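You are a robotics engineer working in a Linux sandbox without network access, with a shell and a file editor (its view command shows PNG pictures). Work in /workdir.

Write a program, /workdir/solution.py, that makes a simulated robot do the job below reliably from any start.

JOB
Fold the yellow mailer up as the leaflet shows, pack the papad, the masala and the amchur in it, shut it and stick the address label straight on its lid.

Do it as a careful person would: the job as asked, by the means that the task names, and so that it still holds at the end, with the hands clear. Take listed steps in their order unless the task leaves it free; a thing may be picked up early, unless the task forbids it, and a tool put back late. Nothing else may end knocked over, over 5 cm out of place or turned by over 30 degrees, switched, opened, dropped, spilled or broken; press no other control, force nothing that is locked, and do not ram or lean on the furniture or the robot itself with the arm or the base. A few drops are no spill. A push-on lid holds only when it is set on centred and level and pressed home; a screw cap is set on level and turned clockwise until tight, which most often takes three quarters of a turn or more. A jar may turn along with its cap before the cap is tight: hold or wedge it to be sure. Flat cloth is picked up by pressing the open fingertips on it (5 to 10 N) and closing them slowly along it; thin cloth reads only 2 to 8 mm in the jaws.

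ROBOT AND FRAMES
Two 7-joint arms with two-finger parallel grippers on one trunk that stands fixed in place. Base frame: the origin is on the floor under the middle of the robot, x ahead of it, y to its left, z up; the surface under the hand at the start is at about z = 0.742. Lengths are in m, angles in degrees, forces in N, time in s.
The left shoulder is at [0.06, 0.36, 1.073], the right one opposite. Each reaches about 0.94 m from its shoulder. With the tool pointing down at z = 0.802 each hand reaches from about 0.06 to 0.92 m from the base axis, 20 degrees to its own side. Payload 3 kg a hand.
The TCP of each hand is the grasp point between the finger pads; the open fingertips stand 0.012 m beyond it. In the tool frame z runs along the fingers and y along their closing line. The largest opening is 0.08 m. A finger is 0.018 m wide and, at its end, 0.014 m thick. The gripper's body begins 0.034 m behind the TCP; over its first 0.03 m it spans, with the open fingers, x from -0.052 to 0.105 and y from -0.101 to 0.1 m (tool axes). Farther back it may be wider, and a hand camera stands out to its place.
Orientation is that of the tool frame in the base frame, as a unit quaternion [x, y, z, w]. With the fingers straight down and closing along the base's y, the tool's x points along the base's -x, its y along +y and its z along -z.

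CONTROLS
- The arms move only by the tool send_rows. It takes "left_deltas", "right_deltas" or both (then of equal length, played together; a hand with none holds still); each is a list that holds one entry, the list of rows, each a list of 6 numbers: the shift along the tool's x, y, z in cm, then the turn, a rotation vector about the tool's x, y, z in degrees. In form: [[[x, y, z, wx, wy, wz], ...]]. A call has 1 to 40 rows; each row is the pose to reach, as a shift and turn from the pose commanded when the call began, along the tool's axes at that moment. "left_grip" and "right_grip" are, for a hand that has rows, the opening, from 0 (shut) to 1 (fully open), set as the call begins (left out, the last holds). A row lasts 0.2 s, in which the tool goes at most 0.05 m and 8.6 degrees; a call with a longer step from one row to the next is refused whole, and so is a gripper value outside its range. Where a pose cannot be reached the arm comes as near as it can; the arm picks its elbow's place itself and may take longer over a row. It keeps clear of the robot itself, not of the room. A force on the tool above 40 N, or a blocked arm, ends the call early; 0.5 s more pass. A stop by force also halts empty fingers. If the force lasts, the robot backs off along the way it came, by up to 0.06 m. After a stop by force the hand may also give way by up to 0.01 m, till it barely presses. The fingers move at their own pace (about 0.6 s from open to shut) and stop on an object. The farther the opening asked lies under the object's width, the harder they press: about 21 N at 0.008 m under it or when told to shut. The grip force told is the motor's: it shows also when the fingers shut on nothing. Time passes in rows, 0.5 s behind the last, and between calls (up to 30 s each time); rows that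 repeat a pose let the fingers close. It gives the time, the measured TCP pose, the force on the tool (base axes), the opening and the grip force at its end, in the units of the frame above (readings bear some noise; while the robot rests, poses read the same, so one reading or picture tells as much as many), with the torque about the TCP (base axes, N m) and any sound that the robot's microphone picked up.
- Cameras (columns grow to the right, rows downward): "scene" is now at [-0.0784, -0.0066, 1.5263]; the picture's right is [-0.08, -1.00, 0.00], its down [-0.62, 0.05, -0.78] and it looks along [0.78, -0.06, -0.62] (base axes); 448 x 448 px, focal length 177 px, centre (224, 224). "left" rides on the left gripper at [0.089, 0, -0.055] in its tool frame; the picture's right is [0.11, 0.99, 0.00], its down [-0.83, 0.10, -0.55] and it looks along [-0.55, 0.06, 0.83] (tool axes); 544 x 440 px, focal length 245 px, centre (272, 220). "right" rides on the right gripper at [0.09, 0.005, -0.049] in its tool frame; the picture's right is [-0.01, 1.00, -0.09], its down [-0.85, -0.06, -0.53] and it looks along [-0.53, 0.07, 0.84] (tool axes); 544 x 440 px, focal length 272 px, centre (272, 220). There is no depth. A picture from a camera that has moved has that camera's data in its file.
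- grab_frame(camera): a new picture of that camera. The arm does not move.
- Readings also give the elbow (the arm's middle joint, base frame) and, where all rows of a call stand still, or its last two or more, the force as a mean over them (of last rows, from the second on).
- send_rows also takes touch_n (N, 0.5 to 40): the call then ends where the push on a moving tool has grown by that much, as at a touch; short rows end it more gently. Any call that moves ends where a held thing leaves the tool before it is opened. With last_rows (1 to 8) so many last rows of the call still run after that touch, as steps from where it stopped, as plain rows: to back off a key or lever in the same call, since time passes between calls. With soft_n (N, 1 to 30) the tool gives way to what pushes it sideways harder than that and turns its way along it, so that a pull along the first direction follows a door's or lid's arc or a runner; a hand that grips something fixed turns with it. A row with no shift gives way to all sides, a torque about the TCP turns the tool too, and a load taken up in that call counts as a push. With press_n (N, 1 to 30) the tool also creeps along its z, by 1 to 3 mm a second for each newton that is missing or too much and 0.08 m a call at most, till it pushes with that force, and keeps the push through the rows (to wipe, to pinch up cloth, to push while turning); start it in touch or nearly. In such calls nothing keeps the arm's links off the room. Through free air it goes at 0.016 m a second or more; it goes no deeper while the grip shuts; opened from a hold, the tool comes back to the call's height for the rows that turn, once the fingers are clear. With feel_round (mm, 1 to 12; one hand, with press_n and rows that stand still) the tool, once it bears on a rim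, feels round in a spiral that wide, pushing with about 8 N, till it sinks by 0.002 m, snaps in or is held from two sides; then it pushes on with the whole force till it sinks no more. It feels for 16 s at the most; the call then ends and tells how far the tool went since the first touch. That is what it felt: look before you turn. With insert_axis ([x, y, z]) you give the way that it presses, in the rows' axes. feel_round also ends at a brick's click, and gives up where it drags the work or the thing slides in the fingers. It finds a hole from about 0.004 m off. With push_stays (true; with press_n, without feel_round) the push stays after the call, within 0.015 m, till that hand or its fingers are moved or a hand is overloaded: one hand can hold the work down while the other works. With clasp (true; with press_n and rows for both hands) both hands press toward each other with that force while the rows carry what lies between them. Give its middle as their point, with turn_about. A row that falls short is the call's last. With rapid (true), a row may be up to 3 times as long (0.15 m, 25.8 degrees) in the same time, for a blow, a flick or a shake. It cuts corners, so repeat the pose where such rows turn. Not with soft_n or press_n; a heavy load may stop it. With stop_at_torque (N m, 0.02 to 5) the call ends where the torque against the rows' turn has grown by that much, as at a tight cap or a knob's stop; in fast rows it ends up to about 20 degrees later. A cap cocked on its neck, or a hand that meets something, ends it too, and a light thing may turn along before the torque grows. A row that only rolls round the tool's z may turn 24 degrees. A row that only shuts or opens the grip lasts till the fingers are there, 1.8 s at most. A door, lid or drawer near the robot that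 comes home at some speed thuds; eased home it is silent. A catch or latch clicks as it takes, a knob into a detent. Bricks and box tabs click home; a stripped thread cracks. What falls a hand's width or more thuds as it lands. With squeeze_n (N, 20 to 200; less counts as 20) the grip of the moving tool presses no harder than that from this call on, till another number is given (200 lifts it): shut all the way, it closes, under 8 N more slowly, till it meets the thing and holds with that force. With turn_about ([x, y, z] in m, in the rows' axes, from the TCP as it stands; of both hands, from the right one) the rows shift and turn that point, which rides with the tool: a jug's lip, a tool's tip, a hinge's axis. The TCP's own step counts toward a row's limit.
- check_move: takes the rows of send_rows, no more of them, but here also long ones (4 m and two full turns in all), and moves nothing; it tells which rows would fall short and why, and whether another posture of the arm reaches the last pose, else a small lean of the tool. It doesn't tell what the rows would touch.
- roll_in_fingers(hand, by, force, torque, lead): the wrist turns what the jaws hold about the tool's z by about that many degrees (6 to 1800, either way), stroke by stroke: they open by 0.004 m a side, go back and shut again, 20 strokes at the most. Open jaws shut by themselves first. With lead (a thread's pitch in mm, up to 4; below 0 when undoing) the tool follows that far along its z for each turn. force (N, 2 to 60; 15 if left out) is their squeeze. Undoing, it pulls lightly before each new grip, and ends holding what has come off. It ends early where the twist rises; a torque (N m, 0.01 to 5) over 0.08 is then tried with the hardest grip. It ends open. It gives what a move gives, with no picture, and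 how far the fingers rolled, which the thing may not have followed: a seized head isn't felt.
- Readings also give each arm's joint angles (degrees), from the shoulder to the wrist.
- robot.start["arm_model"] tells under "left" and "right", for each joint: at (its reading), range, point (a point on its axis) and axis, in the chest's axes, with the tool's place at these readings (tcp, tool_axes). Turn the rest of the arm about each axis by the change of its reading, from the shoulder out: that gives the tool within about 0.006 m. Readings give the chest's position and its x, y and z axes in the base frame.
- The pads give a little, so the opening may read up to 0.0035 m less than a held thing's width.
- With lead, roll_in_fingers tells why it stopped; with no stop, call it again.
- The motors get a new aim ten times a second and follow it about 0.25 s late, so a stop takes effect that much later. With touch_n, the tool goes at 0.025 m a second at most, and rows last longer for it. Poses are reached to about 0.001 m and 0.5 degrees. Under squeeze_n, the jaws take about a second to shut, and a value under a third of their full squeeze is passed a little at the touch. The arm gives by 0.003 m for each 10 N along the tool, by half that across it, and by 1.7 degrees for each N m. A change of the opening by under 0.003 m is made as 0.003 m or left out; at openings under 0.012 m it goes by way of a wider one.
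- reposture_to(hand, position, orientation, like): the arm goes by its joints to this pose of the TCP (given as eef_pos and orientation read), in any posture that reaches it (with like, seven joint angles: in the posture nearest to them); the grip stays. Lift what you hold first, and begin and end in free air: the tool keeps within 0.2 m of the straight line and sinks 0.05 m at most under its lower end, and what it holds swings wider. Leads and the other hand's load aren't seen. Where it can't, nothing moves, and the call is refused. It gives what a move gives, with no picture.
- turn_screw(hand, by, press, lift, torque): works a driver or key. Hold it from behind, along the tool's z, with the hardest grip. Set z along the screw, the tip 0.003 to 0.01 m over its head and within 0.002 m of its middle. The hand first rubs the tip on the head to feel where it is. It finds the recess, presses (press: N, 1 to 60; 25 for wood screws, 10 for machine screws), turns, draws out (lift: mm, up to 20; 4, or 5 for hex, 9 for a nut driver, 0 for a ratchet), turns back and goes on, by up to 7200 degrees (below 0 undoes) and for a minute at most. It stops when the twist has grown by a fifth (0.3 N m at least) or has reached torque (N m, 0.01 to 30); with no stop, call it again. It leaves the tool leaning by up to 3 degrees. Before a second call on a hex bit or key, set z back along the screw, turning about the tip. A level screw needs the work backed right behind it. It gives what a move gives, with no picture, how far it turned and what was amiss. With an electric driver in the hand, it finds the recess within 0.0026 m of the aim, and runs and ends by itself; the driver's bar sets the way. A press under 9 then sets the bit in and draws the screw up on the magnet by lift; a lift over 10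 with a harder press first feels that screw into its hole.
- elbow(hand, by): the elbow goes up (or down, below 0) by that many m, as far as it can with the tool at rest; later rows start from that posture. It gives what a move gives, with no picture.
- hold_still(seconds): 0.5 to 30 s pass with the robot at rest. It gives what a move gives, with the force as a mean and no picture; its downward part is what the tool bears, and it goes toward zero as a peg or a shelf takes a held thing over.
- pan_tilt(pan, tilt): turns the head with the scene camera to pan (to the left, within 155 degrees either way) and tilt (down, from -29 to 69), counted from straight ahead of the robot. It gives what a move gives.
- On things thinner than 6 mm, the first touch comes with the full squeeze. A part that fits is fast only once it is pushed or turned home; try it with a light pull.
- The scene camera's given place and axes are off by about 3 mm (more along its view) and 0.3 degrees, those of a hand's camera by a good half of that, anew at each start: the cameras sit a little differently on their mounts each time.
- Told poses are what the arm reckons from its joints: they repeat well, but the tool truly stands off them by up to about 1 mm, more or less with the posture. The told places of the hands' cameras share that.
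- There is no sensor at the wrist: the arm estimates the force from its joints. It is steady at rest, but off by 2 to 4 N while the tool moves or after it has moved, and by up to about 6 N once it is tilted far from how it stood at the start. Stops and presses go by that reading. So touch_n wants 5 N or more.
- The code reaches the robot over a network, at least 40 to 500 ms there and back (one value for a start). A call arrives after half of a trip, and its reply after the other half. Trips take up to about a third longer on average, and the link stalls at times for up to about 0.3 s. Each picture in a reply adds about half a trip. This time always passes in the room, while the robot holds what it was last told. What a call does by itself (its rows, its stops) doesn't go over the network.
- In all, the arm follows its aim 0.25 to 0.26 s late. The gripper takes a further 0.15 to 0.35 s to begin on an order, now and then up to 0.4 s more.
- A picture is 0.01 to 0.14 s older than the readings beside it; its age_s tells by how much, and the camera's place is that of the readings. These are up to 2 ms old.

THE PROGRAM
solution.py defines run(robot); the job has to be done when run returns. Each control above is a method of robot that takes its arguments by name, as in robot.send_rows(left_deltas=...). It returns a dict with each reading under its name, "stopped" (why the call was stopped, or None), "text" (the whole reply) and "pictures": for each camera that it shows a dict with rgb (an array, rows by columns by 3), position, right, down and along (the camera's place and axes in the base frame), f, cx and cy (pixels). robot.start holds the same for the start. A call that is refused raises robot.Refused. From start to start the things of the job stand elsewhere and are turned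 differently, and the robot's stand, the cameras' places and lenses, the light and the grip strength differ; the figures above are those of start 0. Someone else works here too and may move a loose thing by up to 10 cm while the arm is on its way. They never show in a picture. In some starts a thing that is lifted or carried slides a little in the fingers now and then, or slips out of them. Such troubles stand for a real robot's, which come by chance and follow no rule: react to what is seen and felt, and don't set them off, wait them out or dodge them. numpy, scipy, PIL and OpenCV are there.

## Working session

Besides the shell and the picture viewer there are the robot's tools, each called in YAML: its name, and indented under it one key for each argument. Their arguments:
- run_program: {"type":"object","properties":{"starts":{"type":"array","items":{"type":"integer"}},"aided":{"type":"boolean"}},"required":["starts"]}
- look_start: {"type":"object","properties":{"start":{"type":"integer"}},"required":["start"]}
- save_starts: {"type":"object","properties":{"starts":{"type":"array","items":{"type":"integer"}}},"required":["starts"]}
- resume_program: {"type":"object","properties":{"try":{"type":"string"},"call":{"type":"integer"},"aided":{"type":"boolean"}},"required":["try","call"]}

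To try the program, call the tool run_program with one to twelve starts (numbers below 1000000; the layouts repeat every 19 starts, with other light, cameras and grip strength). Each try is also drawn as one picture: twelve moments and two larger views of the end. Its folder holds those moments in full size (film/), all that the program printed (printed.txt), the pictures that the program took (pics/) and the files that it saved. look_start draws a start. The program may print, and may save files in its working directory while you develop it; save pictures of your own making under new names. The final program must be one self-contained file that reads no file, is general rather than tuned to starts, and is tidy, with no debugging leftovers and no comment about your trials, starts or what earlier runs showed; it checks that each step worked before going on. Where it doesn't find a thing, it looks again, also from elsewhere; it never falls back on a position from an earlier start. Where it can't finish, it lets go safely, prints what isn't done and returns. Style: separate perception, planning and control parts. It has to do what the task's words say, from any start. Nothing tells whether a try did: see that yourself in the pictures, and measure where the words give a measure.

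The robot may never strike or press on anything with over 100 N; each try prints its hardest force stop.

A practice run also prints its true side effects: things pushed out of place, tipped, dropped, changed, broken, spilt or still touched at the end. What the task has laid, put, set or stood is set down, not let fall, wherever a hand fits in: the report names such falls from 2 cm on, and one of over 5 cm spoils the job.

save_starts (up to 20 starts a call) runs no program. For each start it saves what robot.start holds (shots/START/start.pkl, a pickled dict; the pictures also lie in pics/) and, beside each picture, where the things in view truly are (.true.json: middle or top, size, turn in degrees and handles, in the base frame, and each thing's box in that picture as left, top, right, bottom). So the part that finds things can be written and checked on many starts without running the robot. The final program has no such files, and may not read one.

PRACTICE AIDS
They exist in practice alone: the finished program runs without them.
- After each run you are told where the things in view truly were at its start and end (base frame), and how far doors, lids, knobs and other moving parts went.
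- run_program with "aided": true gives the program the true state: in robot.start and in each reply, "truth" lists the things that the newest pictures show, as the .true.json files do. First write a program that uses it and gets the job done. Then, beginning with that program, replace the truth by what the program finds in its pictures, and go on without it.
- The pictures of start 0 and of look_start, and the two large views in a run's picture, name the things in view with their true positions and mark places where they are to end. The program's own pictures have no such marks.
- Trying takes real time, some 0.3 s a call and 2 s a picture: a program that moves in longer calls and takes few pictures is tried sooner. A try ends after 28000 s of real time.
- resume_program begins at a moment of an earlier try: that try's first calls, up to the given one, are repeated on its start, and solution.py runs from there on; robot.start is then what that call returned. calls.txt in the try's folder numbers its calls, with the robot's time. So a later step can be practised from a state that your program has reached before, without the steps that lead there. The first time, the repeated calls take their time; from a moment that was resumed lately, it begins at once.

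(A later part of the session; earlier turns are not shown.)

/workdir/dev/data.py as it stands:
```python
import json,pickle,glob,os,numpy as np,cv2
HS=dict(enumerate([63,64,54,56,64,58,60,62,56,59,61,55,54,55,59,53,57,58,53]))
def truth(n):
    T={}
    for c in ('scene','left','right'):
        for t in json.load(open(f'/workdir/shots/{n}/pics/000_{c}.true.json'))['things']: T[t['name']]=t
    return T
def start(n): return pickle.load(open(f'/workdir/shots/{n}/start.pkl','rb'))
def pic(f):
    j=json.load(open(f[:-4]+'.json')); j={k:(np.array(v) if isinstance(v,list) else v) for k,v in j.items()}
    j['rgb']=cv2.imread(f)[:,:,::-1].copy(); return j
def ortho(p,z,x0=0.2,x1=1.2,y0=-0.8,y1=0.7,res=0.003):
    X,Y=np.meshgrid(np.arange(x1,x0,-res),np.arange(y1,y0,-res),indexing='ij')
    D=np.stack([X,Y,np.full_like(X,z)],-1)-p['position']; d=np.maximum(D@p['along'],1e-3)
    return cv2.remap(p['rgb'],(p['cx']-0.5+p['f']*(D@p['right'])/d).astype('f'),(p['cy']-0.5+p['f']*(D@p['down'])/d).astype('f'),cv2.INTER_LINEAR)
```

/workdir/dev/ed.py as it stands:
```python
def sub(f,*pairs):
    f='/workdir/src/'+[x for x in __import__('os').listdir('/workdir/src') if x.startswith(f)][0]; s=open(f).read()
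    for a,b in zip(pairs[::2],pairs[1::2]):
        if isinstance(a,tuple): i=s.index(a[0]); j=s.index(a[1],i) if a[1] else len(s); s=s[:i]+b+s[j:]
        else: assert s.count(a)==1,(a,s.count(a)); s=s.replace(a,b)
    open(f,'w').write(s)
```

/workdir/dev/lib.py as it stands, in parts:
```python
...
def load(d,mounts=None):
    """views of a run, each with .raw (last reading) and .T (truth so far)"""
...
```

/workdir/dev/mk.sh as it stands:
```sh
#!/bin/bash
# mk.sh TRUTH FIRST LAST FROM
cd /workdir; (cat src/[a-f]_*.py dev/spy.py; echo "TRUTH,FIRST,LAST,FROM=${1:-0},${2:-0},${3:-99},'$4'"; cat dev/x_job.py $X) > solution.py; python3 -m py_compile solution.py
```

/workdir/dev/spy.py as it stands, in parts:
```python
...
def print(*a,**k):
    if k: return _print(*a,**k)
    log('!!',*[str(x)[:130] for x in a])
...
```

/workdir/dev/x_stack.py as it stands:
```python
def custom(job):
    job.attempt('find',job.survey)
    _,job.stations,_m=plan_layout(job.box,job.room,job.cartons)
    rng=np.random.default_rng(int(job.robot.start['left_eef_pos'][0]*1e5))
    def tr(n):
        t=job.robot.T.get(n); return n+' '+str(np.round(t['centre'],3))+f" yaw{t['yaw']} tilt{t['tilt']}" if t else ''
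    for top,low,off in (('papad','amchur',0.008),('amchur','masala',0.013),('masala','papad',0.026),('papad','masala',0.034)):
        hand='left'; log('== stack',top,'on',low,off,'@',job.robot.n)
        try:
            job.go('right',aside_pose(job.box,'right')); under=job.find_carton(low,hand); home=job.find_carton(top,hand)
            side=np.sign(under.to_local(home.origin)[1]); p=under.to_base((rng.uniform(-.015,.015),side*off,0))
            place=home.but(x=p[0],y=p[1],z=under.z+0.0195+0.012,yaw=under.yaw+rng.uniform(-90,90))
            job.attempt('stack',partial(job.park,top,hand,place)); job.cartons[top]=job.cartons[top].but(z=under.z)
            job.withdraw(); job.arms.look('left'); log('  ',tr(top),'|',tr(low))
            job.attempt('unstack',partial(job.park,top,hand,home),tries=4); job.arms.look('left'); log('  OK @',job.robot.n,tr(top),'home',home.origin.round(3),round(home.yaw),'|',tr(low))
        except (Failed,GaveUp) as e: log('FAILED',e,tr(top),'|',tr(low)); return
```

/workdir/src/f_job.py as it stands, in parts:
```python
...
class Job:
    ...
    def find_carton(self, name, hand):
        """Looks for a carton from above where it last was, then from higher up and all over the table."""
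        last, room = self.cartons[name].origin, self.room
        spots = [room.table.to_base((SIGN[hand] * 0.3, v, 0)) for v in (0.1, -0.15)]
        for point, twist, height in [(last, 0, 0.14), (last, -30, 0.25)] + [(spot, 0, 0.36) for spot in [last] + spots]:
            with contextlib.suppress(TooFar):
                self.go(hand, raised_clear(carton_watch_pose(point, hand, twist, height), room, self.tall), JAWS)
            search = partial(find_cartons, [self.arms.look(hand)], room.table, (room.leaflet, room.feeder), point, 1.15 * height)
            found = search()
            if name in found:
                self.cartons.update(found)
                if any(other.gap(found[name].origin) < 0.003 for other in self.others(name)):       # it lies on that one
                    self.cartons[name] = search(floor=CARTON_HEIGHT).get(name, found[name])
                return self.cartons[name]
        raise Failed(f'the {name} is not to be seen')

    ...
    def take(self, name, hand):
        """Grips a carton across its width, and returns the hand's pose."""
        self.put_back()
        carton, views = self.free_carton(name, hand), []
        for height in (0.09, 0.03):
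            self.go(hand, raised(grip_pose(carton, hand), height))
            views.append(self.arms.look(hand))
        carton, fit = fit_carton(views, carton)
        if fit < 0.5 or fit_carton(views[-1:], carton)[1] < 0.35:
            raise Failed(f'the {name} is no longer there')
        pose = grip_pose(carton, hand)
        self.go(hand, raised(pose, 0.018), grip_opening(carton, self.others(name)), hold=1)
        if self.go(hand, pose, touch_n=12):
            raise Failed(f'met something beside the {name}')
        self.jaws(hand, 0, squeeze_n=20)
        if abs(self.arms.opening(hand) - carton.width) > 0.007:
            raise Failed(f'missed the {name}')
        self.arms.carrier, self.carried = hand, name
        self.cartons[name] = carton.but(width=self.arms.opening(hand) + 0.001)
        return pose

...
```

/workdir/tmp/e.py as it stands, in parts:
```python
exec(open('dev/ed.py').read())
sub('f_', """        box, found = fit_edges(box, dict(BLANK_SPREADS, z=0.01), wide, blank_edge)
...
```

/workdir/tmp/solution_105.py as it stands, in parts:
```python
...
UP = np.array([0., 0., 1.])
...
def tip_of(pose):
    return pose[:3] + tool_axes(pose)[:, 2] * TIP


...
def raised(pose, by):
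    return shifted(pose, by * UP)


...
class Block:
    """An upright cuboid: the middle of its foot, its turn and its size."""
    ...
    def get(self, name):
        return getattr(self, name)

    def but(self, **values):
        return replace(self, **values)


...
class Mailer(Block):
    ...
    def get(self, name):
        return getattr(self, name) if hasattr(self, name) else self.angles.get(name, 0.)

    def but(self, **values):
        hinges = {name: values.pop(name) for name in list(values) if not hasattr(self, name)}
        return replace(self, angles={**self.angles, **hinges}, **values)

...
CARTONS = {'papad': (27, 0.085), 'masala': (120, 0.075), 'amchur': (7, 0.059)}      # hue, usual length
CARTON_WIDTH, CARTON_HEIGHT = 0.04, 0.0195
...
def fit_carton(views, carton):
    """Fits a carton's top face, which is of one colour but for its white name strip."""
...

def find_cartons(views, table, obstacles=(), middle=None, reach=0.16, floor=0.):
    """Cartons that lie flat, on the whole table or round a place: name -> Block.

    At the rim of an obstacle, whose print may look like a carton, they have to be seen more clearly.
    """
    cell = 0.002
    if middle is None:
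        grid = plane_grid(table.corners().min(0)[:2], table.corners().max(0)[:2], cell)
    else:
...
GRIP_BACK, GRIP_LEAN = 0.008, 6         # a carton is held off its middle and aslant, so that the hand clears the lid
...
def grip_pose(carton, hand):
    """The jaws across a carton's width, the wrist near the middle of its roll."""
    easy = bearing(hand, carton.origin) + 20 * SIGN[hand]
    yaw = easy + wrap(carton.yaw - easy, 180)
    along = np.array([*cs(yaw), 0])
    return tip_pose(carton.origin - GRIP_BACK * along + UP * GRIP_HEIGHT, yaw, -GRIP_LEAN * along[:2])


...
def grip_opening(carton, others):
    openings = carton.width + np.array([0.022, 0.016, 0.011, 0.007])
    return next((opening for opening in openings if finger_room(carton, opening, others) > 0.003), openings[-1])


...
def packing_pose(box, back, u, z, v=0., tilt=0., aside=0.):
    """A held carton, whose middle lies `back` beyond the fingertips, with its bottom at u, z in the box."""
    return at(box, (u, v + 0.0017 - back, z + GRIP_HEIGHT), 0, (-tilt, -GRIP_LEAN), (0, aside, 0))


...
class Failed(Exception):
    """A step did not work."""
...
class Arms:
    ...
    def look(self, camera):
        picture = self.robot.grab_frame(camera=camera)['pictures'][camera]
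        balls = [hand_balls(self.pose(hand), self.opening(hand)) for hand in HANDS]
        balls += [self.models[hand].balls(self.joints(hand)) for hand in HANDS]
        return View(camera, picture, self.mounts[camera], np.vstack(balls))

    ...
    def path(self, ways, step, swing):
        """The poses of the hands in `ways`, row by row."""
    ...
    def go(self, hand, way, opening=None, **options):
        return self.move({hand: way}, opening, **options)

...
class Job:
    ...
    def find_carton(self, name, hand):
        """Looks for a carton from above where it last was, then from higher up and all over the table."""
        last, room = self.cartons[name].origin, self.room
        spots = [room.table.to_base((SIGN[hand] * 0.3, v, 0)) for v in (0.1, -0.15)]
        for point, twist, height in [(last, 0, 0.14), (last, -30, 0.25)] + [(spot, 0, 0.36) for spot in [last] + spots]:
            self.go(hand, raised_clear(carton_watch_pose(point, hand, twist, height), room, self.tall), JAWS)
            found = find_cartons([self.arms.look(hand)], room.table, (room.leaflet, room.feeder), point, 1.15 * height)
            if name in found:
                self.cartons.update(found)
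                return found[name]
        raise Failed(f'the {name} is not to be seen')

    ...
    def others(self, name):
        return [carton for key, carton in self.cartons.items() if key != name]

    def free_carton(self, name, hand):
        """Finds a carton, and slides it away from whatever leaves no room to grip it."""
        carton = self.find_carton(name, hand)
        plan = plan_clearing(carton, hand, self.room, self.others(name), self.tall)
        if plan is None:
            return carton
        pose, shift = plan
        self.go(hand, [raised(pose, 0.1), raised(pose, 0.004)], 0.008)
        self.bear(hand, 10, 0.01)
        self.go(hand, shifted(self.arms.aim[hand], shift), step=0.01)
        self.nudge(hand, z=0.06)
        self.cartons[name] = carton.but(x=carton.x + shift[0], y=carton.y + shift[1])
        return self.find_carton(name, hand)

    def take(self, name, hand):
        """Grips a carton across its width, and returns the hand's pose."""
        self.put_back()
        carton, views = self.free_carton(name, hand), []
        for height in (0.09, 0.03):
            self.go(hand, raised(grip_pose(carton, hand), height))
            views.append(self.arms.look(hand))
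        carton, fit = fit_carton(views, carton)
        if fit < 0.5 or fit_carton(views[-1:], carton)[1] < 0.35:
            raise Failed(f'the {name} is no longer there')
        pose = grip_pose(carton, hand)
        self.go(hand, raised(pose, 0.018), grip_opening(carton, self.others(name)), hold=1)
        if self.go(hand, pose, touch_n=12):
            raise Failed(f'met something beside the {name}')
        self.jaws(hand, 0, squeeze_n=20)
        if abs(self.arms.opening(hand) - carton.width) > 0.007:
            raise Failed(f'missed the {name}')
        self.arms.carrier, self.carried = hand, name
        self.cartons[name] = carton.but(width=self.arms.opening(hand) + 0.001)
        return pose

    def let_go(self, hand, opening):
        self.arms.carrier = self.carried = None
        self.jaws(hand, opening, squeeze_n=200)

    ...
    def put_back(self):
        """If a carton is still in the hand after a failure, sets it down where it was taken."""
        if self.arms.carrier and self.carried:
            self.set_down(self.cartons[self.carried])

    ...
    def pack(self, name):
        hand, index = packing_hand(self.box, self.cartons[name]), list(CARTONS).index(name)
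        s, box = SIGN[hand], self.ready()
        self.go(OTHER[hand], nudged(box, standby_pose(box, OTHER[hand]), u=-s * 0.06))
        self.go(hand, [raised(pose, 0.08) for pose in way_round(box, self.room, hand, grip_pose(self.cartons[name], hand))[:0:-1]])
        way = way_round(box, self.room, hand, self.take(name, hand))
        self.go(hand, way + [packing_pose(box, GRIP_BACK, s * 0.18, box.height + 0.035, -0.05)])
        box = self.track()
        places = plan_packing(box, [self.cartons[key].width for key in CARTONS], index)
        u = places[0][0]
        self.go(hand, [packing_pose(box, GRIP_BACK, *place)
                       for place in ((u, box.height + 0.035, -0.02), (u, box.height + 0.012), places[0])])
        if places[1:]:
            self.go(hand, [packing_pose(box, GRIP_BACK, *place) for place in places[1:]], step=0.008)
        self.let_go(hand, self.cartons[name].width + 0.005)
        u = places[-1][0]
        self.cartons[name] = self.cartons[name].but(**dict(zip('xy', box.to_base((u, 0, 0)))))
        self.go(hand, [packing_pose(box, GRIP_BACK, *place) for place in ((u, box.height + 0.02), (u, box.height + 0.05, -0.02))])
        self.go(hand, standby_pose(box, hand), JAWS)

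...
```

View /workdir/tmp/a.png

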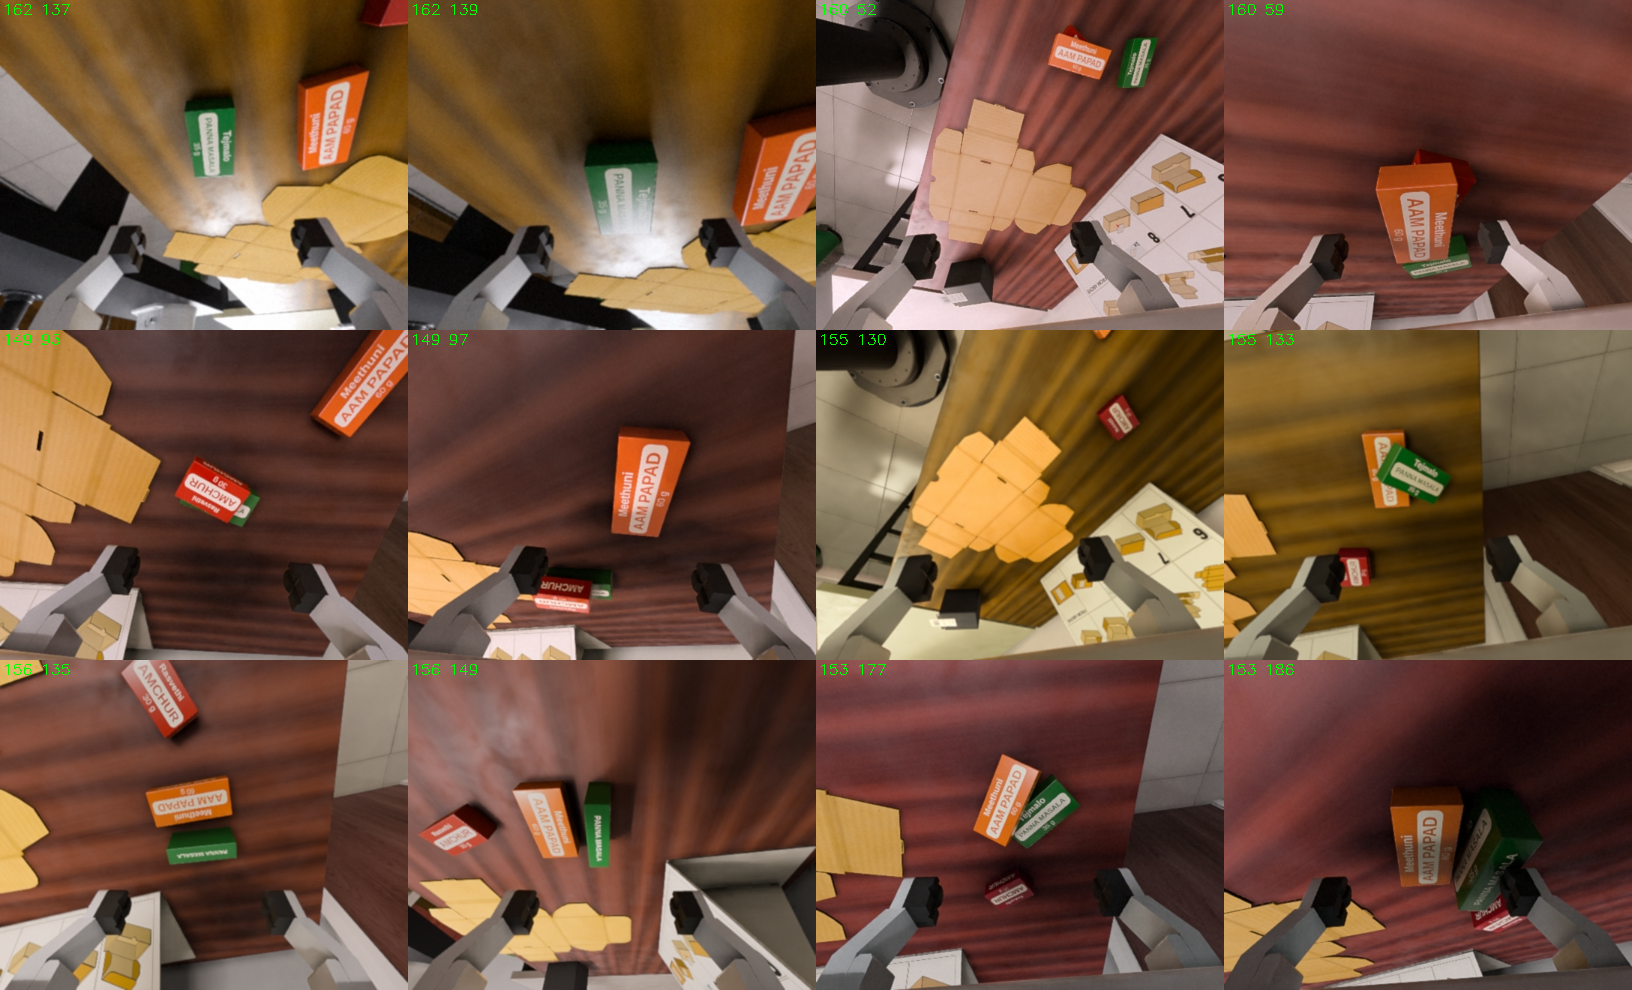

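```bash
cd /workdir && python3 - <<'EOF'
exec(open('dev/ed.py').read())
sub('c_','''def find_cartons(views''','''def on_another(carton, view):
    """The carton that looks the same in this view, but lies on top of another one."""
    sight = carton.origin + carton.height * UP - view.eye
    share = 1 + CARTON_HEIGHT / sight[2]
    x, y, _ = view.eye + share * sight
    return carton.but(x=x, y=y, z=carton.z + CARTON_HEIGHT, length=share * carton.length, width=share * carton.width)


def confirm_carton(views, guesses):
    """The first of the guesses that fits all the views, and also the newest one by itself; or None."""
    fits = (fit_carton(views, guess) for guess in guesses)
    return next((carton for carton, fit in fits if fit > 0.5 and fit_carton(views[-1:], carton)[1] > 0.35), None)


def find_cartons(views''')
sub('f_',("            search = partial(find_cartons","        raise Failed(f'the {name} is not to be seen')"),
"""            self.views = [self.arms.look(hand)]
            found = find_cartons(self.views, room.table, (room.leaflet, room.feeder), point, 1.15 * height)
            if name in found:
                self.cartons.update(found)
                return found[name]
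""",
"""        self.go(hand, [raised(pose, 0.1), raised(pose, 0.004)], 0.008)
""","""        self.go(hand, [raised(pose, 0.1), raised(pose, 0.07)], 0.008)
        self.go(hand, raised(pose, 0.004), touch_n=9)       # after a slip it may stand higher than it seems
""",
("    def take(self, name, hand):","        if self.go(hand, pose, touch_n=12):"),
'''    def measure_carton(self, name, hand):
        """Looks at a carton from two heights above it, and in case of glare from a third."""
        guess, views = self.free_carton(name, hand), []
        for height in (0.09, 0.03, 0.13):
            self.go(hand, raised(grip_pose(guess, hand), height))
            views[1:] = [self.arms.look(hand)]
            carton = views[1:] and confirm_carton(views, (guess, on_another(guess, self.views[0])))
            if carton:
                return carton
        raise Failed(f'the {name} is no longer there')

    def take(self, name, hand):
        """Grips a carton across its width, and returns the hand's pose."""
        self.put_back()
        carton = self.cartons[name] = self.measure_carton(name, hand)
        pose = grip_pose(carton, hand)
        self.go(hand, raised(pose, 0.03), grip_opening(carton, self.others(name)), hold=1)
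''',
("        self.go(hand, [packing_pose(box, GRIP_BACK, *place)\n                       for place in","        self.let_go(hand, self.cartons[name].width + 0.005)"),
"""        self.go(hand, [packing_pose(box, GRIP_BACK, u, box.height + z, v) for z, v in ((0.035, -0.02), (0.012, 0))])
        self.go(hand, [packing_pose(box, GRIP_BACK, *place) for place in places], step=0.008)
""",
"[packing_pose(box, GRIP_BACK, *place) for place in ((u, box.height + 0.02), (u, box.height + 0.05, -0.02))]",
"[packing_pose(box, GRIP_BACK, u, box.height + z, v) for z, v in ((0.02, 0), (0.05, -0.02))]")
EOF
diff <(cat src/[a-z]_*.py) tmp/solution_105.py | grep -c '^[<>]'
cat > tmp/t3.py <<'EOF'
exec(open('/workdir/dev/lib.py').read())
k=int(sys.argv[1]); N=0
for d in sorted(glob.glob('runs/106_start*')+glob.glob('runs/09[2-5]_start*')+glob.glob('runs/08[0-8]_start*'))[k::2]:
    if not os.path.exists(d+'/raw.jsonl'): continue
    st=sorted(glob.glob(d+'/state*.pkl')); M=pickle.load(open(st[0],'rb'))['mounts'] if st else None
    V=[v for v in load(d,M) if v.where[0].startswith(('find_carton','take+'))]
    for a,b,c in zip(V,V[1:],V[2:]):
        if not(a.where[0].startswith('find') and b.where[0].startswith('take') and c.where[0].startswith('take')) or 'yellow mailer' not in c.T: continue
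        tip=tip_of(c.poses[c.camera]); name=min((n for n in CARTONS if n in a.T),key=lambda n:np.linalg.norm(tip[:2]-a.T[n]['centre'][:2])-a.T[n]['centre'][2]*2)
        z=tip[2]-0.0405; 
        if z-V[0].T['yellow mailer']['foot_top_z'][0]>0.01: z-=.0195
        t=c.T[name]; p=np.array([*a.T[name]['centre'][:2],z]); g=find_cartons([a],Block(0.6,0.0,z,-90,1.8,1.2,0),(),p,0.16).get(name)
        if g is None: print(d,c.n,name,'not found'); continue
        r=confirm_carton([b,c],(g,on_another(g,a))); N+=1; qs=[round(fit_carton([b,c],x)[1],2) for x in (g,on_another(g,a))]
        e=None if r is None else ((r.origin+UP*.01-t['centre'])*1000).round()
        if e is None or np.abs(e).max()>5 or r.z>z+.01 or qs[1]>0.45: print(d[5:],c.n,name,'up',round((t['centre'][2]-z-.01)*1000),'tilt',t['tilt'],'moved',round(np.linalg.norm(p[:2]-t['centre'][:2])*1000),qs,e)
print(N)
EOF
(OMP_NUM_THREADS=1 timeout 550 python3 tmp/t3.py 0 >tmp/o0 2>&1 & OMP_NUM_THREADS=1 timeout 550 python3 tmp/t3.py 1 >tmp/o1 2>&1; wait); cat tmp/o0 tmp/o1
```

```text
66
080_start69 477 papad up -1 tilt 0 moved 0 [np.float64(0.82), np.float64(0.54)] [-2.  0.  1.]
081_start70 32 amchur up 0 tilt 0 moved 67 [np.float64(0.47), np.float64(0.29)] None
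082_start70 402 masala up 0 tilt 0 moved 0 [np.float64(0.79), np.float64(0.47)] [ 2. -1. -0.]
088_start1087 438 amchur up 1 tilt 0 moved 88 [np.float64(0.44), np.float64(0.43)] None
106_start153 59 papad up 19 tilt 0 moved 0 [np.float64(0.49), np.float64(0.75)] [-2. -0.  1.]
106_start153 98 amchur up 20 tilt 0 moved 0 [np.float64(0.23), np.float64(0.81)] [ 2.  1. -0.]
106_start156 59 papad up 20 tilt 0 moved 0 [np.float64(0.39), np.float64(0.72)] [-6. 10. -0.]
106_start156 99 amchur up 22 tilt 0 moved 0 [np.float64(0.16), np.float64(0.65)] [-3. -3. -3.]
runs/106_start156 151 masala not found
106_start162 59 papad up 19 tilt 0 moved 0 [np.float64(0.26), np.float64(0.79)] [-5.  5.  0.]
106_start162 108 amchur up 20 tilt 0 moved 0 [np.float64(0.16), np.float64(0.47)] None
106_start162 119 amchur up 21 tilt 0 moved 0 [np.float64(0.16), np.float64(0.48)] None
106_start162 139 masala up 1 tilt 0 moved 0 [np.float64(0.46), np.float64(0.07)] None
106_start162 150 masala up 0 tilt 0 moved 0 [np.float64(0.5), np.float64(0.04)] None
106_start162 161 masala up 0 tilt 0 moved 0 [np.float64(0.48), np.float64(0.07)] None
134
082_start75 33 masala up 0 tilt 0 moved 0 [np.float64(0.85), np.float64(0.46)] [-1. -1.  0.]
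088_start1043 406 papad up 0 tilt 0 moved 0 [np.float64(0.93), np.float64(0.53)] [1. 0. 0.]
093_start89 32 amchur up 1 tilt 0 moved 69 [np.float64(0.43), np.float64(0.4)] None
106_start149 58 papad up 19 tilt 0 moved 0 [np.float64(0.3), np.float64(0.78)] [4. 1. 1.]
106_start149 108 amchur up 20 tilt 0 moved 0 [np.float64(0.16), np.float64(0.34)] None
106_start149 139 amchur up 20 tilt 0 moved 0 [np.float64(0.33), np.float64(0.78)] [ 1.  1. -0.]
106_start155 59 papad up 19 tilt 0 moved 0 [np.float64(0.44), np.float64(0.87)] [ 1. -2.  0.]
106_start155 98 amchur up 20 tilt 0 moved 0 [np.float64(0.43), np.float64(0.78)] [ 0. -1. -0.]
106_start160 59 papad up 19 tilt 0 moved 0 [np.float64(0.45), np.float64(0.77)] [-1.  1.  0.]
106_start160 70 papad up 19 tilt 0 moved 0 [np.float64(0.46), np.float64(0.75)] [-1.  1.  0.]
106_start160 81 papad up 20 tilt 0 moved 0 [np.float64(0.43), np.float64(0.78)] [-0.  1. -0.]
106_start160 92 papad up 20 tilt 0 moved 0 [np.float64(0.44), np.float64(0.82)] [-0.  1. -0.]
109
```

```bash
cd /workdir && python3 - <<'EOF'
exec(open('dev/ed.py').read())
sub('c_',("def confirm_carton","def find_cartons(views"),'''def confirm_carton(views, guesses):
    """The carton on which the newest view and an earlier one agree, or None."""
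    *earlier, newest = views
    fits = [fit_carton([view, newest], guess) for view in earlier for guess in guesses]
    carton, fit = max(fits, key=lambda found: found[1], default=(None, 0))
    return carton if fit > 0.5 and fit_carton([newest], carton)[1] > 0.35 else None


''')
sub('f_',"""            views[1:] = [self.arms.look(hand)]
            carton = views[1:] and confirm_carton""","""            views.append(self.arms.look(hand))
            carton = confirm_carton""")
EOF
sed -i "s/tries=4); job.arms/tries=5); job.arms/" dev/x_stack.py; X=dev/x_stack.py dev/mk.sh 0 0 99; sed -n '/def find_carton(self/,/def let_go/p' src/f_job.py
```

```text
    def find_carton(self, name, hand):
        """Looks for a carton from above where it last was, then from higher up and all over the table."""
        last, room = self.cartons[name].origin, self.room
        spots = [room.table.to_base((SIGN[hand] * 0.3, v, 0)) for v in (0.1, -0.15)]
        for point, twist, height in [(last, 0, 0.14), (last, -30, 0.25)] + [(spot, 0, 0.36) for spot in [last] + spots]:
            with contextlib.suppress(TooFar):
                self.go(hand, raised_clear(carton_watch_pose(point, hand, twist, height), room, self.tall), JAWS)
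            self.views = [self.arms.look(hand)]
            found = find_cartons(self.views, room.table, (room.leaflet, room.feeder), point, 1.15 * height)
            if name in found:
                self.cartons.update(found)
                return found[name]
        raise Failed(f'the {name} is not to be seen')

    # ---- Making room

    def others(self, name):
        """The cartons that the fingers may meet beside this one."""
        level = self.cartons[name].z + GRIP_HEIGHT
        return [carton for key, carton in self.cartons.items() if key != name and carton.z + carton.height > level]

    def free_carton(self, name, hand):
        """Finds a carton, and slides it away from whatever leaves no room to grip it."""
        carton = self.find_carton(name, hand)
        plan = plan_clearing(carton, hand, self.room, self.others(name), self.tall)
        if plan is None:
            return carton
        pose, shift = plan
        self.go(hand, [raised(pose, 0.1), raised(pose, 0.07)], 0.008)
        self.go(hand, raised(pose, 0.004), touch_n=9)       # after a slip it may stand higher than it seems
        self.bear(hand, 10, 0.01)
        self.go(hand, shifted(self.arms.aim[hand], shift), step=0.01)
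        self.nudge(hand, z=0.06)
        self.cartons[name] = carton.but(x=carton.x + shift[0], y=carton.y + shift[1])
        return self.find_carton(name, hand)

    def measure_carton(self, name, hand):
        """Looks at a carton from two heights above it, and in case of glare from a third."""
        guess, views = self.free_carton(name, hand), []
        for height in (0.09, 0.03, 0.13):
            self.go(hand, raised(grip_pose(guess, hand), height))
            views.append(self.arms.look(hand))
            carton = confirm_carton(views, (guess, on_another(guess, self.views[0])))
            if carton:
                return carton
        raise Failed(f'the {name} is no longer there')

    def take(self, name, hand):
        """Grips a carton across its width, and returns the hand's pose."""
        self.put_back()
        carton = self.cartons[name] = self.measure_carton(name, hand)
        pose = grip_pose(carton, hand)
        self.go(hand, raised(pose, 0.03), grip_opening(carton, self.others(name)), hold=1)
        if self.go(hand, pose, touch_n=12):
            raise Failed(f'met something beside the {name}')
        self.jaws(hand, 0, squeeze_n=20)
        if abs(self.arms.opening(hand) - carton.width) > 0.007:
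            raise Failed(f'missed the {name}')
        self.arms.carrier, self.carried = hand, name
        self.cartons[name] = carton.but(width=self.arms.opening(hand) + 0.001)
        return pose

    def let_go(self, hand, opening):
```

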